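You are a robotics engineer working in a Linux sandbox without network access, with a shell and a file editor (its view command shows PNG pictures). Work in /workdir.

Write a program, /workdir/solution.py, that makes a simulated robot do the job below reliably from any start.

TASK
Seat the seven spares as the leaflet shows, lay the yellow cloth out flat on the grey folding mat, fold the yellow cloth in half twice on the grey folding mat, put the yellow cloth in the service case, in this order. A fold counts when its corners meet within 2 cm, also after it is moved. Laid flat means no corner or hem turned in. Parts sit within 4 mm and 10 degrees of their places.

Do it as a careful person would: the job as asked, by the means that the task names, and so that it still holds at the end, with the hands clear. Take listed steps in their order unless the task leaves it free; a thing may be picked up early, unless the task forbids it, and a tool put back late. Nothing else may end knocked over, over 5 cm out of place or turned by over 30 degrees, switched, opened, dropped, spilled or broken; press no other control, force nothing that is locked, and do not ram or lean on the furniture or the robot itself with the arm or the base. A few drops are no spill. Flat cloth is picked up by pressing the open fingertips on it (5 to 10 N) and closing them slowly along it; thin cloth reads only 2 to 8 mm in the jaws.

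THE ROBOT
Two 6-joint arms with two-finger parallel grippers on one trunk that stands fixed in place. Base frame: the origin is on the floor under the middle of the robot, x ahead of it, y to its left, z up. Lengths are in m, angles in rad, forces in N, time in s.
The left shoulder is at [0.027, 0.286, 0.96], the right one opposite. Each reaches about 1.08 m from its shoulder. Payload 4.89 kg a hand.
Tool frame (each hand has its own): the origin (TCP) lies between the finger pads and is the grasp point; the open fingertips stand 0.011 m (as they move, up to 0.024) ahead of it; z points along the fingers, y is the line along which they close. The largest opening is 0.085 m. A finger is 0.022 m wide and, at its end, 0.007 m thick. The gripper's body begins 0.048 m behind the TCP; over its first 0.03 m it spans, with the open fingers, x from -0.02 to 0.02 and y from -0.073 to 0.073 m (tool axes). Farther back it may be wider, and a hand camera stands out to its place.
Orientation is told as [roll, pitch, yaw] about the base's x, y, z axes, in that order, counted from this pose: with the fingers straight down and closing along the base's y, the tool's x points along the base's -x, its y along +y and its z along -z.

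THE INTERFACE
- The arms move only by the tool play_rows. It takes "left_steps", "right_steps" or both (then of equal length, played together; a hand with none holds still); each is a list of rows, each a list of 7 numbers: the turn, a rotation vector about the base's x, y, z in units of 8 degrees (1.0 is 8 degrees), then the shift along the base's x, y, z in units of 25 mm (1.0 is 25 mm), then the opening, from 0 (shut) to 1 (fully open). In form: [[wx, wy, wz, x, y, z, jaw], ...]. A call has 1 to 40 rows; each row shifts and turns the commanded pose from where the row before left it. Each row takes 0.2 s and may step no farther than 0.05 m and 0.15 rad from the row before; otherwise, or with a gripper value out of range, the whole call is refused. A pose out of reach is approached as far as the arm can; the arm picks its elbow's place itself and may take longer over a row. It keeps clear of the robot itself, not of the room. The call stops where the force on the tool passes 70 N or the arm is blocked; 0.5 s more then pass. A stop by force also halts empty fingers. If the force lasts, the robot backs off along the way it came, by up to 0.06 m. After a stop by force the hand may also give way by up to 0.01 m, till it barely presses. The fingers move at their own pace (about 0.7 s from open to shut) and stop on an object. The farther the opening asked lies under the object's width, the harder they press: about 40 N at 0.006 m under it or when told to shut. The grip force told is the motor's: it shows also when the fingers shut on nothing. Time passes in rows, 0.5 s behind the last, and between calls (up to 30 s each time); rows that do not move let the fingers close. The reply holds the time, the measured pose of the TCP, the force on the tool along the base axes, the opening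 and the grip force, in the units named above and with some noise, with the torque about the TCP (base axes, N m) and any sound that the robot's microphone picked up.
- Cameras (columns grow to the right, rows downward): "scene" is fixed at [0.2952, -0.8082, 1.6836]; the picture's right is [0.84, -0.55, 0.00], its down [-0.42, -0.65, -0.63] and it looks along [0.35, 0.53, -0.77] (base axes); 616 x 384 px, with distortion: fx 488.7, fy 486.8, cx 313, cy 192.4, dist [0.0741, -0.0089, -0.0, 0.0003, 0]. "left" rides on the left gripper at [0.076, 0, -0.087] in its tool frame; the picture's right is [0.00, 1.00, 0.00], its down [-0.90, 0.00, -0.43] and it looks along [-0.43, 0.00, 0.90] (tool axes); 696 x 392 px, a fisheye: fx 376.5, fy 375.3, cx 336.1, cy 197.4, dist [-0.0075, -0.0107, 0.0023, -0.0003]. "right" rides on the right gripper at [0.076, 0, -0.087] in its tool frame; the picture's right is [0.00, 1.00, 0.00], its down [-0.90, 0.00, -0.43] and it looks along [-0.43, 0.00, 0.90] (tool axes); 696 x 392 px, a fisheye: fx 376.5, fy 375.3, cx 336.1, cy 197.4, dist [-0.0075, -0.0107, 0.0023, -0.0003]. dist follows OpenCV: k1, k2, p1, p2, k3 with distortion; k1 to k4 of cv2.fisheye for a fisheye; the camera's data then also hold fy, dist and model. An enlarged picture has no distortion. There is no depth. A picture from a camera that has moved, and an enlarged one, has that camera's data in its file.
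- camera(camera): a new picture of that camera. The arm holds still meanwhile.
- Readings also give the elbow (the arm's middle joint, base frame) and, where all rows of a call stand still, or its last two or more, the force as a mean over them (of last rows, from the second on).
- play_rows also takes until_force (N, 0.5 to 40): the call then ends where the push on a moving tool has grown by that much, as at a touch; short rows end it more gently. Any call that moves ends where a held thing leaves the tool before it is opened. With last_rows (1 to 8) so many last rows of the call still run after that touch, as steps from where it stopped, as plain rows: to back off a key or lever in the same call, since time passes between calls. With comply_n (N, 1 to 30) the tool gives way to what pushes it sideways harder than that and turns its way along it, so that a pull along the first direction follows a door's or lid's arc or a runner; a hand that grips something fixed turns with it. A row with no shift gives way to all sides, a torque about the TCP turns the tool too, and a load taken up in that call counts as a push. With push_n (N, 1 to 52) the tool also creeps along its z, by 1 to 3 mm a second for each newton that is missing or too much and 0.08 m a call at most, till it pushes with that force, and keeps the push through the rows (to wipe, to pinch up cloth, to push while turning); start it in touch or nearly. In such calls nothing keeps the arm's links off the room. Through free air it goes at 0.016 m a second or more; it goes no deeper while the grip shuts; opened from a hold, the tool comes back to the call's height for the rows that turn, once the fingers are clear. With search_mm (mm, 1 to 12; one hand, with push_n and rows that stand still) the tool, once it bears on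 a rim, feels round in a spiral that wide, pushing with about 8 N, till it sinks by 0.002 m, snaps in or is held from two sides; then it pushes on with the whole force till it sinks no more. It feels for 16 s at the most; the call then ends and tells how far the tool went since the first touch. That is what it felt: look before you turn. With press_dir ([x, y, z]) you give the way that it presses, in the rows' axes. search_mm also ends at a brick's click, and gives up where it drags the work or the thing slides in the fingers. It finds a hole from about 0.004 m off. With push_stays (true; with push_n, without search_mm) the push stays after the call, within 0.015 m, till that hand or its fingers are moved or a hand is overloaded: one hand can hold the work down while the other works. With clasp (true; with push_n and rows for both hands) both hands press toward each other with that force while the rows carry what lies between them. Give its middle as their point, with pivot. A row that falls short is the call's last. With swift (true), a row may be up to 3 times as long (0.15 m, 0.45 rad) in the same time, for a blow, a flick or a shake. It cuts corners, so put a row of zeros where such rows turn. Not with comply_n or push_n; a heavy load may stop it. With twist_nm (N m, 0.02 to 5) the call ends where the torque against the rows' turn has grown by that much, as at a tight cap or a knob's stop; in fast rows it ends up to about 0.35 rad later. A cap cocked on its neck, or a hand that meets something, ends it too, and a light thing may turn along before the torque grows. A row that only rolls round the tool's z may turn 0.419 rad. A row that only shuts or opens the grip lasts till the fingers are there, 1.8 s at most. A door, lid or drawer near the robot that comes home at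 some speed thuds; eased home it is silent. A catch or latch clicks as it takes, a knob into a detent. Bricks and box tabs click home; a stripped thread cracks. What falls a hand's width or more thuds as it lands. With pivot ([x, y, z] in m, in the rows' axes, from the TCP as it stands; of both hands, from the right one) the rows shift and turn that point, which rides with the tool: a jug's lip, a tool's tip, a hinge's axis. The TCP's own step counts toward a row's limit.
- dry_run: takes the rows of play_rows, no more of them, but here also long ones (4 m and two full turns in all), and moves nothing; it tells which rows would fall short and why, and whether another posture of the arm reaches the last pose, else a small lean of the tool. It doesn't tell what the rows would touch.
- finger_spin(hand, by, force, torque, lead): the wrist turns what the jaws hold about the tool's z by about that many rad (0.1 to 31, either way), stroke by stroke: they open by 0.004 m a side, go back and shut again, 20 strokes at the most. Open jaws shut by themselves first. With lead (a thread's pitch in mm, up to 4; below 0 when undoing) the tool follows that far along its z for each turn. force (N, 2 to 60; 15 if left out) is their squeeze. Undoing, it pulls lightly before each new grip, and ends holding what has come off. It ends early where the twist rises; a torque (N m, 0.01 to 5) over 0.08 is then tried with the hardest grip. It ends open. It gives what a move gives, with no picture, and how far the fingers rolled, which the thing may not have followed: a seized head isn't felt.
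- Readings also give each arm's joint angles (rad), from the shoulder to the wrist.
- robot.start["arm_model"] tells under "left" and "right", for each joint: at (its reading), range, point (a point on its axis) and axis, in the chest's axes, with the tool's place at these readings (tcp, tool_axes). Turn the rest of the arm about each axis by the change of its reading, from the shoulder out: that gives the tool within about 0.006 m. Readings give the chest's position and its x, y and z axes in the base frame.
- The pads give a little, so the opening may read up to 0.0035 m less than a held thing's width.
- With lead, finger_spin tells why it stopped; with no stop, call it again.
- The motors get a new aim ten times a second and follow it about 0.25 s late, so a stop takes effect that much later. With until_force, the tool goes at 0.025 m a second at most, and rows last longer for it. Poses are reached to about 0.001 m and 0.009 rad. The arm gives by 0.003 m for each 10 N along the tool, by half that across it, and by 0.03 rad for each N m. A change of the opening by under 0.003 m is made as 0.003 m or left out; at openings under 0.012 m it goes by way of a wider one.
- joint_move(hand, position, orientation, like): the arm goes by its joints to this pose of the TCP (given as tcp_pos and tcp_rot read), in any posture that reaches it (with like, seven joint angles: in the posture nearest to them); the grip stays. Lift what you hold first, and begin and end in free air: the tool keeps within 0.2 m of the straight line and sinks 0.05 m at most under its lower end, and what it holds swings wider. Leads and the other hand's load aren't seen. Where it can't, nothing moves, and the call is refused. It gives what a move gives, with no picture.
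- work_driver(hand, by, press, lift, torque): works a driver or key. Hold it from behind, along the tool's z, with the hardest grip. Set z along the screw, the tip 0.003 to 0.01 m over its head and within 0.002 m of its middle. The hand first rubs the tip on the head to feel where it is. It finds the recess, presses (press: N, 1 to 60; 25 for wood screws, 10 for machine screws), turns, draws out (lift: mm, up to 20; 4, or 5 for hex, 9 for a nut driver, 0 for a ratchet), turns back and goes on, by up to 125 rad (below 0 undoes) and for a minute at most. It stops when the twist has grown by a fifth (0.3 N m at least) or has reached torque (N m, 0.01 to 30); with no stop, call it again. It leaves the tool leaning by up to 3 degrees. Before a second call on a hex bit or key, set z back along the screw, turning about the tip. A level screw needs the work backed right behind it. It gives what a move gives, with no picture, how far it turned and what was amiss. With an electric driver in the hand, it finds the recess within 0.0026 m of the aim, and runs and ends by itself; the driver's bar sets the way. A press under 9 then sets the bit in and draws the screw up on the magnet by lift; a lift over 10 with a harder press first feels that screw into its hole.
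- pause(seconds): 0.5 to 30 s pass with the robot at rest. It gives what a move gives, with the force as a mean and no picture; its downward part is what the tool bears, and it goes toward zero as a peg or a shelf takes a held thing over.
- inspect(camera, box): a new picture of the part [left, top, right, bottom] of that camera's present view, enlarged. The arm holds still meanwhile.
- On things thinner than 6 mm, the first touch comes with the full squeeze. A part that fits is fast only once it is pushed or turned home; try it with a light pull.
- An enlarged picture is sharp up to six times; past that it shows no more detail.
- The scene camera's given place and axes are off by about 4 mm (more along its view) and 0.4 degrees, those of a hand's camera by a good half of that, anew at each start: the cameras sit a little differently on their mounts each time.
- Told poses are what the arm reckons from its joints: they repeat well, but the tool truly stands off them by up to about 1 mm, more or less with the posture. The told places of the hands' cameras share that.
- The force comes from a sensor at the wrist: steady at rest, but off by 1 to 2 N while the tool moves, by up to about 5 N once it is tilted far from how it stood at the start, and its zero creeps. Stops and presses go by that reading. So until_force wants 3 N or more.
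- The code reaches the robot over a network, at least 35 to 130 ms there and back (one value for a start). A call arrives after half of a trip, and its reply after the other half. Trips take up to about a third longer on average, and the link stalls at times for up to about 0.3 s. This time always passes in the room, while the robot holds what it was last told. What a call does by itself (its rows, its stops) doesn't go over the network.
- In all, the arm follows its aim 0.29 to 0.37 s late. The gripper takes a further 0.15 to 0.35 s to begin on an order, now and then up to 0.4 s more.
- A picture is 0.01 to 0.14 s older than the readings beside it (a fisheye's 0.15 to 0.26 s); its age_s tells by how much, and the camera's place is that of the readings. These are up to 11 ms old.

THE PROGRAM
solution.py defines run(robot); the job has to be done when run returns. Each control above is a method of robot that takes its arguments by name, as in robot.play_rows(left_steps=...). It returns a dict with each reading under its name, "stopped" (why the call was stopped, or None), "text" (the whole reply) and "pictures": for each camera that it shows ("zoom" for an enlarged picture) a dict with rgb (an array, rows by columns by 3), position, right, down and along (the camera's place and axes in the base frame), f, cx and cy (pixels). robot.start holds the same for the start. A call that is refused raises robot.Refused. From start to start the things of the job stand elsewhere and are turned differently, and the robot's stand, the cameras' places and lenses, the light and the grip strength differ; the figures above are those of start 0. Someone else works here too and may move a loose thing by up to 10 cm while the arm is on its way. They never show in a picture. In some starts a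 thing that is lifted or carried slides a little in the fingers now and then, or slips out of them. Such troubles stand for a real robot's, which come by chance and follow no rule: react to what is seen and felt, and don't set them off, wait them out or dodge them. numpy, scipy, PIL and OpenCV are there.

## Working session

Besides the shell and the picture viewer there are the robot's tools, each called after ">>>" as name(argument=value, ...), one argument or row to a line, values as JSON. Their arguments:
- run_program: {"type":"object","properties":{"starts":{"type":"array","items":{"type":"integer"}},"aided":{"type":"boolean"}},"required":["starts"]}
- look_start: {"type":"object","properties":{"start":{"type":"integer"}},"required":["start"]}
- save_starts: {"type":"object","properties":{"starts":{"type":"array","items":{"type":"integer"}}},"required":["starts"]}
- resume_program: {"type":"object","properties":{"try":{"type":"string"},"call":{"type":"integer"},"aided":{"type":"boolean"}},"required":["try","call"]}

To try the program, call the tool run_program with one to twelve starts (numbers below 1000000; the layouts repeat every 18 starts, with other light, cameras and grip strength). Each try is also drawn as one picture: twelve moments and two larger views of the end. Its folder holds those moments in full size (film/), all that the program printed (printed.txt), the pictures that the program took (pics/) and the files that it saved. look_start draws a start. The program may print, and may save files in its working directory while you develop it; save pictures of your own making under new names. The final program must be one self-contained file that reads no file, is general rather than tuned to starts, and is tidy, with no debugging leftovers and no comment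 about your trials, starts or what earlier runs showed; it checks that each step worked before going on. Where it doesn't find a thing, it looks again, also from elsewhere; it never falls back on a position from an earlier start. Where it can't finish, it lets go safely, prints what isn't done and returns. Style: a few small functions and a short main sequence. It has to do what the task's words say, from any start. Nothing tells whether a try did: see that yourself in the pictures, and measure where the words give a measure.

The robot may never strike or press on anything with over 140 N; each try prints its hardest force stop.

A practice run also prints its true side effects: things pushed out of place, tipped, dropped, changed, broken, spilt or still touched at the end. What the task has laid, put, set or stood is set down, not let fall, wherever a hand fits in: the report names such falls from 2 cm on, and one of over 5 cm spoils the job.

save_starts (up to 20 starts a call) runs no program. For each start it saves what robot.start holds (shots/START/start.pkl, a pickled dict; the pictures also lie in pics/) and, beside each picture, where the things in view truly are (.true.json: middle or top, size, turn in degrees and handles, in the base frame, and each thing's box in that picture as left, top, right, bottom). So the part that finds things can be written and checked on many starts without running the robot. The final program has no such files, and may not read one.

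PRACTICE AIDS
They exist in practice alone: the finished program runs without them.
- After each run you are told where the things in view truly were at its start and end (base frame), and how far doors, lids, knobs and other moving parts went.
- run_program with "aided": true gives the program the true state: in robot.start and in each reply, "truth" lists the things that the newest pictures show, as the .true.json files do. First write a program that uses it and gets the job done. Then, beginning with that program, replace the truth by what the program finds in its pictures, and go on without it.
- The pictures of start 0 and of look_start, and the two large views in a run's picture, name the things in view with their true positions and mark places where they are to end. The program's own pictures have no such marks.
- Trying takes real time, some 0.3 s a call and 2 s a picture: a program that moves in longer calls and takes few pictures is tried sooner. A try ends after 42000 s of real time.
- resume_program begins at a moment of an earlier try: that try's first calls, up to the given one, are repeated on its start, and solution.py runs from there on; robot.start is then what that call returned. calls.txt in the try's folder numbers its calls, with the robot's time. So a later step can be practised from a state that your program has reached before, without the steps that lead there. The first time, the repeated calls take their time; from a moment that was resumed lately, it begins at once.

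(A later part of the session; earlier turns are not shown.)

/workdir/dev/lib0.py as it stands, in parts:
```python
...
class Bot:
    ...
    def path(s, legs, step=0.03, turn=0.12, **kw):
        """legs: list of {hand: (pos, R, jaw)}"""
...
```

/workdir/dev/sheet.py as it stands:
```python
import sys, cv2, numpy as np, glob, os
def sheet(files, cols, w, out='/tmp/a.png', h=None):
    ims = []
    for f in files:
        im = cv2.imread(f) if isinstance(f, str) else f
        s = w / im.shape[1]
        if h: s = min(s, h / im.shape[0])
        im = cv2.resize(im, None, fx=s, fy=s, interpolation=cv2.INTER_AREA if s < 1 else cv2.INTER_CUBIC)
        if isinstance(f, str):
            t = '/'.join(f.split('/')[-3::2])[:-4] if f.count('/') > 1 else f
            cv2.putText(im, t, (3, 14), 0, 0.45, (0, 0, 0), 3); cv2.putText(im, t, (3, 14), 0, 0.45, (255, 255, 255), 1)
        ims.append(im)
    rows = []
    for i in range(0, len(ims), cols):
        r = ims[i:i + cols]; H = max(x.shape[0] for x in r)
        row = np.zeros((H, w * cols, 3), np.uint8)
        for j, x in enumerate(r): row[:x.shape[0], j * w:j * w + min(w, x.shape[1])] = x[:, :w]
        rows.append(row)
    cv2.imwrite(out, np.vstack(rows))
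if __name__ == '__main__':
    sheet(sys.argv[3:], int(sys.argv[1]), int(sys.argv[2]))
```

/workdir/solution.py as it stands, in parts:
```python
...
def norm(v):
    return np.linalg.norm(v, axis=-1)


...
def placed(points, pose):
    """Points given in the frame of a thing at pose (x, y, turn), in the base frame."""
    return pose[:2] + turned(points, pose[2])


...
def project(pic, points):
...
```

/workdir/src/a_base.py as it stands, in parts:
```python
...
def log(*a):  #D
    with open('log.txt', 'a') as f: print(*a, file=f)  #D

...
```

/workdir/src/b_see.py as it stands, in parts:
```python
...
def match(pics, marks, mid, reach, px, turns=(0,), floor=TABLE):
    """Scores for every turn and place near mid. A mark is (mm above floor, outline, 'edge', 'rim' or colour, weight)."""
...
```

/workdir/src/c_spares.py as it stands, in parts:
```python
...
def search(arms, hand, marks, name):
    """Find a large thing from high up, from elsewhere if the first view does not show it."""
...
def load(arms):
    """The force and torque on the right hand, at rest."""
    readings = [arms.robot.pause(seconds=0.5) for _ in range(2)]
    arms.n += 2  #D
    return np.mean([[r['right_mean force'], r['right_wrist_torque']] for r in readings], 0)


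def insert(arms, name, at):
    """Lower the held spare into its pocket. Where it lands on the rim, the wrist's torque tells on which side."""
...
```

```bash
cd /workdir; cat > dev/sl.py <<'E'
import sys, re, glob
for d in sorted(glob.glob('runs/%s' % sys.argv[1])):
    print('==', d)
    for l in open(d + '/log.txt'):
        m = re.match(r"   examine (\d+) (\w+) \[(.*?)\] (\S+) \[(.*?)\] (.*)", l)
        if m:
            p = list(map(float, m[3].split())); tr = re.sub(r'array|[\[\]\(\) ]', '', m[6])
            print('ex', m[1], m[2], '%.3f %.3f %.0f' % tuple(p), m[4], ','.join(x.strip(" '").replace('upright', 'U').replace('lying', 'L').replace('inverted', 'I') for x in m[5].split(',')[:2]), '|', re.sub(r'(\.\d)\d+', r'\1', tr))
        elif re.search(r'\) (fetch|roll|rolled|LOST) ', l): print('  ', re.sub(r'\s+', ' ', re.sub(r'^.*?\) ', '', l)).replace('right ', '')[:90])
        elif re.search('^SEAT|STOPPED|SHORT', l): print('  ', l.strip()[:150])
E
python3 dev/sl.py '022_*' | cut -c1-130; grep -h still runs/022_start13/log.txt | sed 's/array//' | head -24
```

```text
== runs/022_start1
ex 74 filter 0.620 -0.381 0 0.74 filter U 0.61,relay I 0.34 | -1.2,-1.1,0
   LOST p=[ 0.6198 -0.3809 0.8774] a=[ 0. -0. -0.] w=0.0704 F=[ 0.2 0.4 -1.2] g=0 
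   SEAT 0 filter 0 False
ex 106 filter 0.637 -0.367 216 0.74 relay L 0.22,grease L 0.22 | 33.4,20.4,90
ex 121 filter 0.671 -0.344 214 0.74 filter L 0.72,relay L 0.59 | -0.0,-3.0,90
   fetch p=[ 0.672 -0.3443 0.8016] a=[34. -0. 0.] w=0.0000 F=[-0.2 0.2 0.8] g=28 
ex 132 filter 0.670 -0.344 34 0.74 filter L 0.71,relay L 0.59 | 0.4,-3.1,90
   fetch p=[ 0.6712 -0.3438 0.8018] a=[35. 0. 0.] w=0.0000 F=[-0.5 0. 0.3] g=31 
ex 152 filter 0.833 -0.130 180 0.744 relay U 0.53,relay L 0.52 | 
   fetch p=[ 0.8325 -0.1301 0.7827] a=[ 0. -0. 0.] w=0.0000 F=[-0.6 -0.3 0.4] g=31 
ex 163 filter 0.833 -0.132 180 0.744 relay U 0.52,relay L 0.51 | 
   fetch p=[ 0.8329 -0.1315 0.7827] a=[-0. -0. 0.] w=0.0000 F=[-0.2 0.2 0.1] g=31 
ex 183 filter 0.656 -0.299 0 0.74 grease U 0.69,grease L 0.37 | 
ex 189 filter 0.834 -0.230 0 0.744 shock L 0.43,relay L 0.39 | 
ex 204 filter 0.833 -0.131 180 0.744 relay U 0.52,relay L 0.51 | 
ex 210 filter 0.674 -0.488 64 0.74 relay U 0.73,relay I 0.44 | 
ex 216 filter 0.834 -0.230 0 0.744 grease U 0.41,shock L 0.41 | 
ex 231 filter 0.655 -0.298 0 0.74 grease U 0.70,grease L 0.36 | 
ex 237 filter 0.830 -0.120 -2 0.744 relay U 0.55,relay L 0.50 | 
ex 243 filter 0.834 -0.070 0 0.744 shock L 0.45,shock L 0.45 | 
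ex 249 filter 0.834 -0.230 0 0.744 relay L 0.42,grease U 0.41 | 
ex 264 filter 0.916 -0.874 0 0.74 grease U 0.31,shock L 0.24 | 
ex 270 filter 0.952 -0.902 0 0.74 grease U 0.32,filter U 0.29 | 
ex 276 filter 0.858 -0.882 0 0.74 grease U 0.33,shock L 0.27 | 
ex 282 filter 0.734 -0.906 0 0.74 grease U 0.36,grease L 0.26 | 
ex 297 filter 0.896 -0.223 0 0.759 shock L 0.38,filter U 0.35 | 
ex 303 filter 1.260 -0.551 182 0.74 shock L 0.39,grease U 0.36 | 
ex 309 filter 0.885 -0.224 0 0.744 filter U 0.36,filter U 0.34 | 
ex 315 filter 1.259 -0.548 270 0.74 shock L 0.45,grease U 0.35 | 
ex 330 filter 0.548 0.302 0 0.74 grease L 0.41,grease U 0.32 | 
ex 336 filter 0.810 -0.023 -3 0.74 shock L 0.37,grease L 0.34 | 
ex 342 filter 0.549 0.341 0 0.74 grease L 0.35,grease U 0.32 | 
ex 348 filter 0.888 -0.003 0 0.74 grease U 0.34,shock L 0.33 | 
== runs/022_start13
ex 74 filter 0.937 -0.157 0 0.74 filter U 0.83,relay I 0.34 | 1.0,0.6,0
   LOST p=[ 0.9366 -0.1566 0.8751] a=[0. 1. 1.] w=0.0705 F=[ 0.3 0.5 -0.3] g=0 
   SHORT 88 right [ 0.9366 -0.1567  0.9655  0.      0.6875  0.5157  0.0805] [ 0.9345 -0.1575  0.8937] [0.     1.0886 0.6303] ['rig
   SEAT 0 filter 0 False
ex 106 filter 0.956 -0.143 2 0.74 oil L 0.17,relay I 0.16 | 
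ex 121 filter 0.891 -0.048 238 0.74 filter L 0.63,relay L 0.56 | 2.7,-0.4,90
   fetch p=[ 0.8912 -0.0474 0.7867] a=[58. 2. -1.] w=0.0000 F=[ 0.1 -0.4 1.3] g=13 
ex 132 filter 0.907 -0.054 63 0.74 filter L 0.78,relay L 0.66 | 2.7,0.1,90
   fetch p=[ 0.9076 -0.0537 0.7669] a=[63. 4. -3.] w=0.0227 F=[0.1 0.3 0. ] g=20 
ex 145 filter 0.664 0.114 122 0.74 relay L 0.55,filter L 0.54 | 2.4,0.0,90
   fetch p=[0.6644 0.1144 0.7674] a=[-58. -0. 0.] w=0.0227 F=[-0.1 0.2 0.6] g=19 
ex 158 filter 0.665 0.114 302 0.74 filter L 0.57,relay L 0.56 | 1.8,0.7,90
   roll p=[0.6693 0.1068 0.7683] a=[-59. -50. -0.] w=0.0225 F=[0.8 0.7 0.4] g=19 
   rolled p=[0.6698 0.1069 0.7742] a=[-59. 40. 0.] w=0.0225 F=[ 0.3 -1.3 1.6] g=19 
ex 172 filter 0.678 0.093 0 0.74 filter U 0.59,shock L 0.32 | 0.3,1.6,180
   SHORT 193 right [ 0.8421 -0.1627  0.8797 -0.1719  0.573   0.2865  0.0335] [ 0.8407 -0.1625  0.8709] [-0.2292 -0.      0.1146] [
   SEAT 0 filter 5 True
ex 205 grease 0.757 -0.444 0 0.74 grease U 0.53,shock L 0.38 | 0.2,-1.1,0
   LOST p=[ 0.7567 -0.4448 0.8905] a=[-0. -0. -0.] w=0.0700 F=[ 0.3 0.3 -0.3] g=0 
   SEAT 1 grease 0 False
ex 237 grease 0.764 -0.430 0 0.74 grease L 0.32,shock L 0.26 | 29.1,-2.2,0
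ex 243 grease 0.793 -0.433 0 0.74 grease U 0.54,filter U 0.36 | -0.0,0.9,0
   SEAT 1 grease 1 True
ex 272 oil 0.628 -0.302 0 0.74 oil U 0.70,grease I 0.33 | 0.7,-0.3,0
   LOST p=[ 0.8416 -0.0402 0.8793] a=[-60. 0. 0.] w=0.0705 F=[ 0.1 0.6 -0.5] g=0 
   SEAT 2 oil 0 False
ex 306 oil 0.832 -0.030 336 0.759 grease L 0.48,grease L 0.43 | -16.5,7.4,89
ex 321 oil 0.815 -0.023 156 0.759 oil L 0.62,oil L 0.50 | -0.,0.1,89
   fetch p=[ 0.8146 -0.0223 0.7869] a=[-24. 0. 0.] w=0.0288 F=[-0.6 0.5 2.1] g=20 
ex 334 oil 0.668 0.112 300 0.74 oil L 0.57,grease L 0.39 | 1.4,0.9,90
   roll p=[0.663 0.1194 0.768 ] a=[-60. -50. -0.] w=0.0293 F=[ 0.7 1.6 -0.1] g=20 
   rolled p=[0.6631 0.1189 0.7753] a=[-60. 40. -0.] w=0.0293 F=[-0.8 -1.1 1. ] g=20 
ex 348 oil 0.668 0.108 0 0.74 oil U 0.67,grease L 0.36 | 1.3,0.6,0
   SEAT 2 oil 3 True
ex 377 shock 0.693 -0.402 0 0.74 shock U 0.69,shock L 0.26 | 0.4,-0.2,0
   LOST p=[ 0.6926 -0.4019 0.8831] a=[ 0. -0. 0.] w=0.0707 F=[-0.1 0.5 -0.6] g=0 
   SEAT 3 shock 0 False
ex 409 shock 0.711 -0.405 162 0.74 relay I 0.03,relay L 0.02 | 
ex 424 shock 0.788 -0.346 33 0.74 shock L 0.77,relay L 0.33 | 1.5,-0.2,85
   fetch p=[ 0.7884 -0.3459 0.7683] a=[33. -0. 0.] w=0.0208 F=[-0.4 0.9 0.9] g=20 
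ex 437 shock 0.675 0.117 309 0.74 shock L 0.52,filter L 0.31 | 0.7,1.2,85
   roll p=[0.678 0.1142 0.7683] a=[-51. -50. 0.] w=0.0200 F=[0.7 1.4 0.1] g=19 
   rolled p=[0.6777 0.1144 0.7763] a=[-51. 40. 0.] w=0.0200 F=[ 0.5 -1. 1.5] g=20 
ex 451 shock 0.690 0.099 0 0.74 shock U 0.67,grease U 0.38 | 0.2,2.0,0
   SEAT 3 shock 3 True
ex 480 relay 0.845 -0.308 36 0.74 relay U 0.89,relay I 0.66 | 1.5,1.7,0
   LOST p=[ 0.8141 -0.1923 0.9146] a=[90. 0. 0.] w=0.0705 F=[-0.1 0.4 -0.6] g=0 
   SEAT 4 relay 0 False
ex 513 relay 0.791 -0.170 154 0.744 shock L 0.32,shock L 0.30 | 
ex 519 relay 0.997 -0.193 2 0.74 relay U 0.50,relay L 0.40 | 
   SEAT 4 relay 1 False
ex 547 relay 1.008 -0.192 3 0.74 relay U 0.43,relay L 0.34 | 
   SEAT 4 relay 2 False
ex 575 relay 1.017 -0.194 6 0.74 relay U 0.44,relay L 0.35 | 
   SEAT 4 relay 3 False
ex 603 relay 1.028 -0.195 81 0.74 relay U 0.41,relay L 0.36 | 
   SEAT 4 relay 4 False
ex 631 relay 1.038 -0.192 9 0.74 relay U 0.41,relay L 0.36 | 
   SEAT 4 relay 5 False
ex 659 relay 1.046 -0.191 10 0.74 relay U 0.42,relay L 0.38 | 
   SEAT 4 relay 6 False
ex 687 relay 1.053 -0.190 10 0.74 relay U 0.41,relay L 0.38 | 
   SEAT 4 relay 7 False
ex 715 relay 1.054 -0.190 12 0.74 relay U 0.41,relay L 0.38 | 
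   SEAT 4 relay 8 False
ex 743 relay 1.057 -0.191 -4 0.74 relay U 0.42,relay L 0.37 | 
   SEAT 4 relay 9 False
ex 771 relay 1.060 -0.190 -4 0.74 relay U 0.40,relay L 0.37 | 
   SEAT 4 relay 10 False
ex 798 relay 1.064 -0.189 -3 0.74 relay U 0.40,relay L 0.38 | 
ex 804 relay 1.051 -0.005 0 0.74 relay L 0.51,relay U 0.50 | 
   fetch p=[ 1.0508 -0.0056 0.8147] a=[ 0. 46. 19.] w=0.0000 F=[-0.1 0.1 0.1] g=14 
== runs/022_start25
ex 74 filter 0.679 -0.409 0 0.74 filter U 0.60,relay I 0.31 | -1.4,1.1,0
   LOST p=[ 0.6804 -0.4088 0.8762] a=[-30. 0. -0.] w=0.0703 F=[ 0.7 -0.2 -0.2] g=0 
   SEAT 0 filter 0 False
ex 106 filter 0.701 -0.406 195 0.74 grease L 0.18,relay L 0.16 | 
ex 121 filter 0.746 -0.397 9 0.74 filter L 0.69,relay L 0.62 | -1.2,1.3,90
   fetch p=[ 0.7462 -0.3972 0.7676] a=[ 9. -0. 0.] w=0.0224 F=[0.6 0. 0.5] g=22 
   STOPPED 125 stopped in row 23 (right hand): the held thing left the tool; the commanded pose is now the measured one
ex 133 filter 0.668 -0.035 112 0.74 relay L 0.58,filter L 0.55 | 0.0,0.2,90
   fetch p=[ 0.6673 -0.0359 0.7676] a=[-67. -0. 0.] w=0.0227 F=[ 1.2 -0.5 1.7] g=22 
ex 146 filter 0.666 -0.038 112 0.74 relay L 0.59,filter L 0.55 | -0.0,0.1,90
   fetch p=[ 0.6655 -0.0374 0.7677] a=[-67. -0. -0.] w=0.0227 F=[0.9 0.5 0.7] g=22 
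   STOPPED 150 stopped in row 16 (right hand): the held thing left the tool; the commanded pose is now the measured one
   SHORT 150 right [  0.6672  -0.0378   0.7897 112.1839   0.      -0.       0.    ] [ 0.6662 -0.0384  0.8069] [33.6899  0.2292  0.
ex 158 filter 0.669 -0.038 15 0.74 filter L 0.63,relay L 0.56 | -2.1,-0.6,90
   fetch p=[ 0.6695 -0.0378 0.7674] a=[15. 0. 0.] w=0.0224 F=[0.9 0.2 0.2] g=22 
ex 171 filter 0.669 -0.034 112 0.74 relay L 0.59,filter L 0.54 | 0.9,0.1,90
   fetch p=[ 0.6691 -0.034 0.7673] a=[-67. -0. 0.] w=0.0227 F=[ 0.3 -0.1 0.9] g=21 
ex 184 filter 0.667 -0.037 111 0.74 relay L 0.58,filter L 0.55 | 0.2,-0.5,90
   fetch p=[ 0.6666 -0.0379 0.768 ] a=[-69. -0. 0.] w=0.0232 F=[ 0.8 -0.3 1. ] g=21 
ex 197 filter 0.667 -0.038 111 0.74 relay L 0.61,filter L 0.56 | 0.3,-0.3,90
   fetch p=[ 0.6671 -0.0382 0.7669] a=[-69. -0. 0.] w=0.0227 F=[ 1.4 -0.2 1.6] g=22 
   STOPPED 201 stopped in row 25 (right hand): the held thing left the tool; the commanded pose is now the measured one
   SHORT 201 right [  0.6672  -0.0378   0.7887 112.1839   0.      -0.       0.    ] [ 0.667  -0.0373  0.8072] [94.1943  0.1146  0.
ex 209 filter 0.652 -0.059 0 0.74 grease U 0.33,grease L 0.29 | 
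ex 224 filter 0.750 -0.062 70 0.74 relay L 0.64,filter L 0.62 | 0.7,0.3,90
   fetch p=[ 0.7504 -0.0626 0.768 ] a=[71. 0. 0.] w=0.0227 F=[ 0.3 -0.1 1. ] g=22 
ex 237 filter 0.667 -0.037 112 0.74 relay L 0.58,filter L 0.53 | 0.,0.3,90
   fetch p=[ 0.6673 -0.0372 0.7678] a=[-67. -0. 0.] w=0.0227 F=[ 0.4 -0.3 0.1] g=21 
ex 250 filter 0.668 -0.036 112 0.74 relay L 0.56,filter L 0.53 | 0.4,0.4,90
   fetch p=[ 0.6674 -0.0367 0.7682] a=[-67. 0. 0.] w=0.0227 F=[ 0.8 -0.2 0. ] g=22 
   STOPPED 254 stopped in row 19 (right hand): the held thing left the tool; the commanded pose is now the measured one
   SHORT 254 right [  0.6672  -0.0378   0.7903 112.1839   0.      -0.       0.    ] [ 0.6673 -0.0384  0.8086] [52.4256 -0.2292  0.
ex 262 filter 0.668 -0.039 213 0.74 filter L 0.63,relay L 0.54 | -0.8,0.9,90
   fetch p=[ 0.6683 -0.0391 0.7681] a=[33. 0. 0.] w=0.0224 F=[1. 0.1 0.8] g=22 
== runs/022_start26
ex 74 filter 0.664 -0.471 0 0.74 filter U 0.61,relay I 0.32 | 0.1,1.3,0
   LOST p=[ 0.6638 -0.4707 0.8766] a=[-0. 0. 0.] w=0.0700 F=[-0.1 -0.6 -0.5] g=0 
   SEAT 0 filter 0 False
ex 106 filter 0.685 -0.451 195 0.74 grease L 0.22,grease I 0.19 | 
ex 121 filter 0.722 -0.434 210 0.74 filter L 0.63,relay L 0.56 | 0.7,-1.2,90
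   fetch p=[ 0.7227 -0.4335 0.767 ] a=[30. 0. -0.] w=0.0227 F=[0.1 0. 0.7] g=44 
ex 134 filter 0.720 -0.088 106 0.74 relay L 0.60,filter L 0.56 | 0.5,2.0,90
   fetch p=[ 0.7196 -0.0877 0.7687] a=[-73. -0. 0.] w=0.0227 F=[ 0.3 -0.3 0.8] g=44 
ex 147 filter 0.716 -0.088 286 0.74 relay L 0.57,filter L 0.54 | 1.4,0.6,90
   roll p=[ 0.7182 -0.0965 0.7675] a=[-74. -50. 0.] w=0.0232 F=[-0.1 -1. 1.2] g=44 
   rolled p=[ 0.7186 -0.0964 0.7751] a=[-74. 40. 0.] w=0.0227 F=[-0.4 1.1 -0.1] g=44 
ex 161 filter 0.723 -0.111 0 0.74 filter U 0.43,grease U 0.41 | -0.9,1.3,0
   SHORT 182 right [  0.8922  -0.3627   0.8807 -30.1949  -0.       0.2292   0.0332] [ 0.8912 -0.3632  0.8703] [-30.1949  -0.      
   SEAT 0 filter 4 True
ex 194 grease 0.867 -0.616 0 0.74 grease U 0.61,grease I 0.44 | -1.1,1.3,0
   LOST p=[ 0.8881 -0.3004 0.9015] a=[-50. -0. 0.] w=0.0708 F=[-0.1 -0.3 -0.1] g=0 
   SEAT 1 grease 0 False
ex 228 grease 0.892 -0.295 183 0.744 relay L 0.46,relay L 0.41 | 
ex 243 grease 0.852 -0.235 74 0.759 grease L 0.56,grease I 0.50 | 1.4,1.3,90
   fetch p=[ 0.8518 -0.2353 0.7845] a=[73. -0. 0.] w=0.0395 F=[ 0.3 -0.4 0.7] g=44 
ex 256 grease 0.725 -0.086 18 0.74 grease L 0.61,grease I 0.51 | -5.9,-1.9,89
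   fetch p=[ 0.7253 -0.0861 0.7655] a=[18. 0. -0.] w=0.0451 F=[ 0.4 -0.2 0.3] g=44 
ex 269 grease 0.728 -0.072 16 0.74 grease L 0.56,grease I 0.43 | -11.7,-5.2,89
   fetch p=[ 0.7285 -0.0723 0.7664] a=[17. 0. 0.] w=0.0395 F=[0. 0.4 0.8] g=44 
ex 282 grease 0.720 -0.077 18 0.74 grease L 0.62,grease I 0.51 | -8.4,4.,89
   fetch p=[ 0.7202 -0.0774 0.7665] a=[18. 0. 0.] w=0.0448 F=[ 0. -0.3 0.9] g=43 
ex 295 grease 0.707 -0.085 198 0.74 grease L 0.57,grease I 0.47 | 9.4,5.,89
   fetch p=[ 0.7066 -0.0848 0.7662] a=[18. 0. 0.] w=0.0395 F=[0. 0.2 0.8] g=43 
ex 308 grease 0.724 -0.080 16 0.74 grease L 0.60,grease I 0.50 | -8.0,4.3,89
   fetch p=[ 0.7236 -0.0805 0.766 ] a=[17. -0. 0.] w=0.0448 F=[ 0.3 -0.5 0.9] g=43 
ex 321 grease 0.706 -0.086 198 0.74 grease L 0.57,grease I 0.47 | 10.9,4.8,89
   fetch p=[ 0.7059 -0.0859 0.7657] a=[18. -0. -0.] w=0.0392 F=[ 0.2 -0.7 1.1] g=44 
ex 334 grease 0.720 -0.079 16 0.74 grease L 0.63,grease I 0.50 | -7.9,4.6,89
   fetch p=[ 0.7195 -0.0792 0.7662] a=[17. -0. 0.] w=0.0448 F=[-0.1 -0.1 3.3] g=43 
ex 347 grease 0.705 -0.083 196 0.74 grease L 0.57,grease I 0.46 | 11.2,3.1,89
   fetch p=[ 0.7052 -0.0829 0.7661] a=[17. -0. 0.] w=0.0392 F=[0. 0. 0.7] g=43 
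ex 360 grease 0.725 -0.078 16 0.74 grease L 0.62,grease I 0.51 | -8.1,4.2,89
   fetch p=[ 0.7252 -0.078 0.7659] a=[17. -0. 0.] w=0.0451 F=[0. 0. 3.6] g=43 
ex 373 grease 0.705 -0.086 198 0.74 grease L 0.57,grease I 0.46 | 11.,5.6,89
   fetch p=[ 0.7054 -0.086 0.766 ] a=[18. -0. -0.] w=0.0392 F=[ 0.2 -0.4 0.9] g=44 
   still 0.91 [0. 0.] [([1.0961, 0.6754])]
   still 0.72 [ 0.5  -0.25] [([0.5961, 0.9254])]
   still 0.66 [0. 1.] [([0.35, 0.65])]
   still 0.55 [-1.75  0.25] [([2.1, 0.4])]
   still 0.60 [ 0.25 -1.25] [([0.0461, 0.0754])]
   still 0.43 [0.75 0.5 ] [([-0.7039, -0.4246])]
   still 0.61 [0. 1.] [([-0.0504, -0.0748])]
   still 0.38 [-4. -1.] [([3.9496, 0.9252])]
   still 0.80 [ 0.25 -0.25] [([ 0.5496, -0.1248])]
   still 0.61 [ 0.75 -0.5 ] [([-0.2004,  0.3752])]
   still 0.69 [ 1.75 -0.25] [([-0.45,  0.85])]
   still 0.56 [-1.75  0.25] [([1.3, 0.6])]
   still 0.75 [ 0.  -0.5] [([0.4996, 0.2752])]
   still 0.72 [0.75 0.  ] [([-0.2504,  0.2752])]
   still 0.79 [-1.5  1.5] [([1.7 , 0.55])]
   still 0.84 [3. 0.] [([-1.3 ,  0.55])]
   still 0.75 [-0.25  0.75] [([1.8496, 1.0252])]
   still 0.85 [-0.25  0.  ] [([2.0996, 1.0252])]
   still 0.59 [-0.25 -2.5 ] []
   still 0.38 [-2.75 -2.25] []
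   still 0.55 [-0.5 -4. ] []
   still 0.38 [ 1.75 -2.5 ] []
   still 0.61 [ 0.25 -3.5 ] []
   still 0.33 [ 1.75 -2.25] []
```

```bash
cd /workdir; python3 - <<'E'
import sys, glob, pickle, cv2, numpy as np
sys.path.insert(0, 'dev'); sys.path.insert(0, '.')
from sheet import sheet
ims = []
for s in 13, 26:
    ims += [p['rgb'][..., ::-1] for p in pickle.load(open('runs/022_start%d/side.pkl' % s, 'rb'))][:1]
for f in 'runs/022_start13/ex_158.pkl', 'runs/022_start26/ex_147.pkl', 'runs/022_start26/ex_256.pkl':
    pics = pickle.load(open(f, 'rb'))[0]
    for p in pics:
        h, w = p['rgb'].shape[:2]; ims.append(p['rgb'][h // 4:3 * h // 4, w // 4:3 * w // 4, ::-1])
print([i.shape for i in ims])
sheet(ims, 4, 400)
import json
d = json.load(open(glob.glob('shots/0/**/*scene*.true.json', recursive=True)[0]))
print([t for t in (d if isinstance(d, list) else d['things']) if 'leaf' in t['name']])
print([t for t in pickle.load(open('runs/022_start13/fs_%s' % sorted(glob.glob('runs/022_start13/fs_*'))[0].split('fs_')[1], 'rb'))[4] if 'leaf' in t['name']])
E
```

```text
[(696, 696, 3), (696, 696, 3), (348, 348, 3), (348, 348, 3), (348, 348, 3), (348, 348, 3), (348, 348, 3), (348, 348, 3)]
[]
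[]
```

View /tmp/a.png

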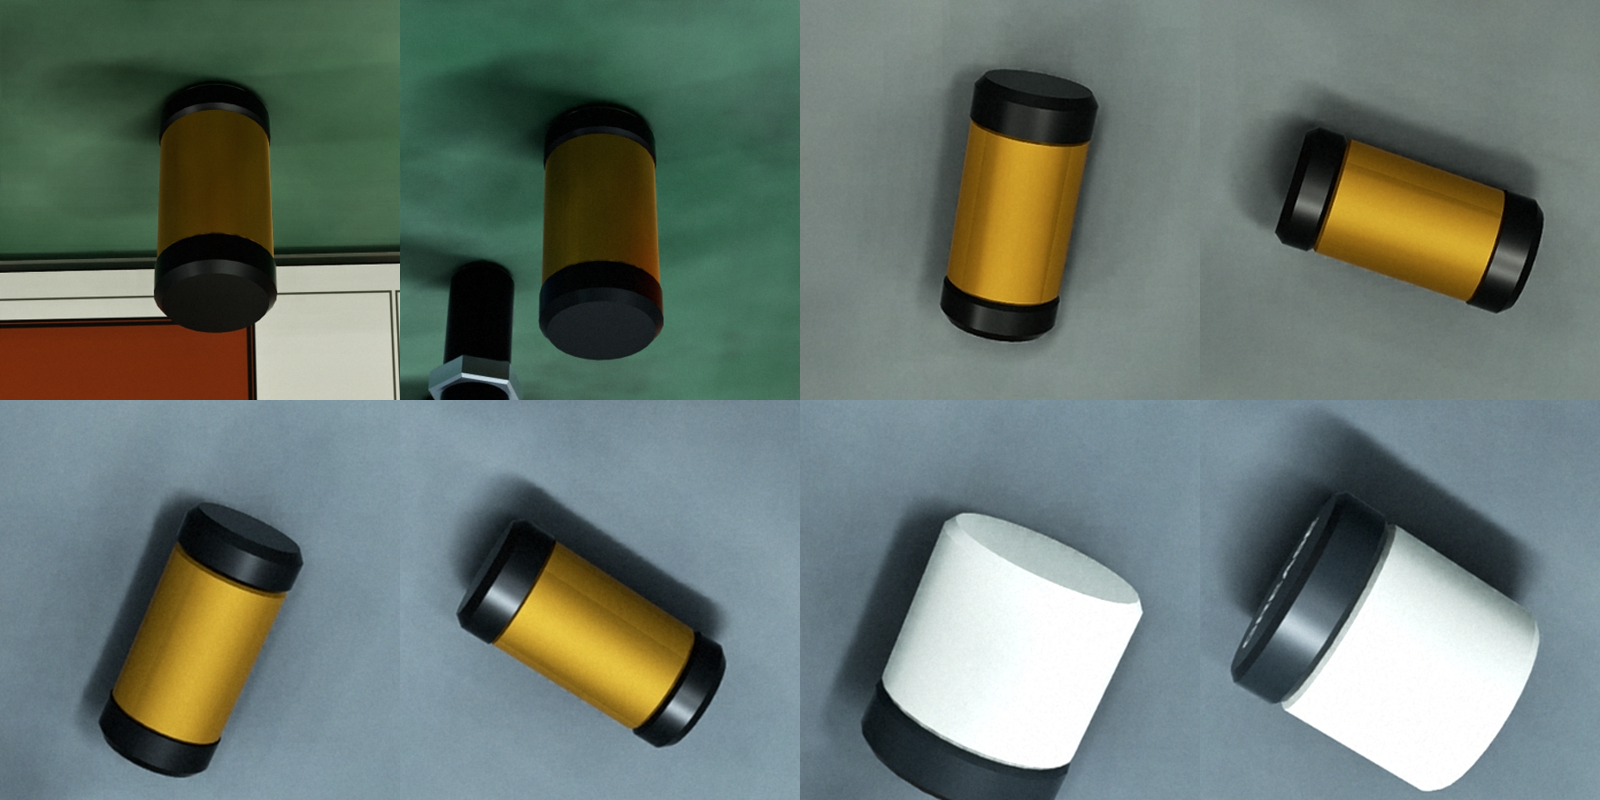

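```bash
cd /workdir; cat > dev/t5.py <<'E'
import sys, glob; sys.path.insert(0, '.'); sys.path.insert(0, 'dev')
from solution import *
from sheet import sheet
ims = []
known = {'13/ex_158': 122, '13/ex_145': 302, '13/ex_132': 63, '26/ex_147': 286, '26/ex_134': 106, '26/ex_121': 30}
for f in sorted(glob.glob('runs/022_*/ex_*.pkl')):
    pics, name, kind, pose, floor, truth = pickle.load(open(f, 'rb'))
    t = [t for t in truth if 'filter' in t['name'] and norm(t['centre'][:2] - pose[:2]) < 0.006]
    if not t or name != 'filter': continue
    key = f.split('start')[1][:-4]
    h = known.get(key, pose[2]); pose = np.r_[pose[:2], h]
    s = np.arange(-30, 30.01, 0.1) / 1000
    out = []; tiles = []
    for p in pics:
        a = np.radians(np.arange(-70, 71, 1.0))
        X, A = np.meshgrid(s, a)
        P = np.dstack([placed(np.dstack([X, 0.0115 * np.sin(A)]), pose), t[0]['centre'][2] + 0.0115 * np.cos(A)])
        u, v = np.moveaxis(project(p, P), -1, 0).astype(np.float32)
        im = cv2.remap(p['rgb'], u, v, cv2.INTER_LINEAR); tiles.append(im[..., ::-1])
        y = (im[45:96, :, 0].astype(float) - im[45:96, :, 2]).mean(0); y /= np.median(y[200:400])
        lo, hi = np.flatnonzero(y > 0.3)[[0, -1]] if floor < 0.743 else (100, 500)
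        out += ['%.1f..%.1f  %.2f %.2f' % (s[lo] * 1000, s[hi] * 1000, y[lo + 2:lo + 10].mean() / y[lo + 15:lo + 30].mean(), y[hi - 9:hi - 1].mean() / y[hi - 29:hi - 14].mean())]
    print(key, key in known, round(h), t[0]['yaw'], out)
    if key in known: ims += tiles
sheet(ims, 2, 700)
E
python3 dev/t5.py
```

```text
1/ex_121 False 214 -56.0 ['-16.0..16.5  0.82 0.73', '-15.7..17.1  0.81 0.63']
1/ex_132 False 34 -56.0 ['-16.4..16.0  0.74 0.85', '-16.8..16.0  0.62 0.80']
13/ex_121 False 238 -32.0 ['-16.0..16.2  0.89 0.75', '-15.5..17.1  0.82 0.65']
13/ex_132 True 63 153.0 ['-16.2..16.0  0.76 0.91', '-17.1..15.3  0.66 0.89']
13/ex_145 True 302 31.0 ['-15.8..16.8  0.68 0.84', '-15.3..17.0  0.80 0.87']
13/ex_158 True 122 -149.0 ['-16.0..16.3  0.79 0.80', '-16.7..15.5  0.71 0.92']
25/ex_121 False 9 100.0 ['-16.9..15.6  0.67 0.90', '-17.1..15.4  0.72 0.86']
25/ex_133 False 112 22.0 ['-16.1..16.4  0.90 0.63', '-16.5..15.7  0.86 0.84']
25/ex_146 False 112 -158.0 ['-16.8..15.6  0.84 0.78', '-16.8..15.6  0.73 0.90']
25/ex_158 False 15 -75.0 ['-17.2..15.1  0.91 0.77', '-17.7..14.7  0.79 0.83']
25/ex_171 False 112 -158.0 ['-16.8..15.6  0.85 0.78', '-17.0..15.5  0.69 0.90']
25/ex_184 False 111 22.0 ['-16.7..15.8  0.91 0.64', '-16.7..15.6  0.84 0.78']
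25/ex_197 False 111 -158.0 ['-16.6..15.7  0.84 0.83', '-16.7..15.6  0.73 0.92']
25/ex_224 False 70 -19.0 ['-15.7..16.8  0.90 0.65', '-15.7..16.6  0.81 0.84']
25/ex_237 False 112 -157.0 ['-17.1..15.3  0.82 0.82', '-16.8..15.6  0.71 0.93']
25/ex_250 False 112 22.0 ['-17.1..15.5  0.89 0.65', '-16.4..15.9  0.84 0.82']
25/ex_262 False 213 124.0 ['-16.0..16.4  0.89 0.70', '-15.9..16.7  0.89 0.68']
26/ex_121 True 30 -61.0 ['-16.9..15.6  0.71 0.84', '-17.0..15.6  0.65 0.85']
26/ex_134 True 106 17.0 ['-15.0..17.4  0.82 0.82', '-15.4..17.0  0.70 0.88']
26/ex_147 True 286 -163.0 ['-16.3..16.4  0.68 0.88', '-15.9..16.5  0.77 0.86']
```

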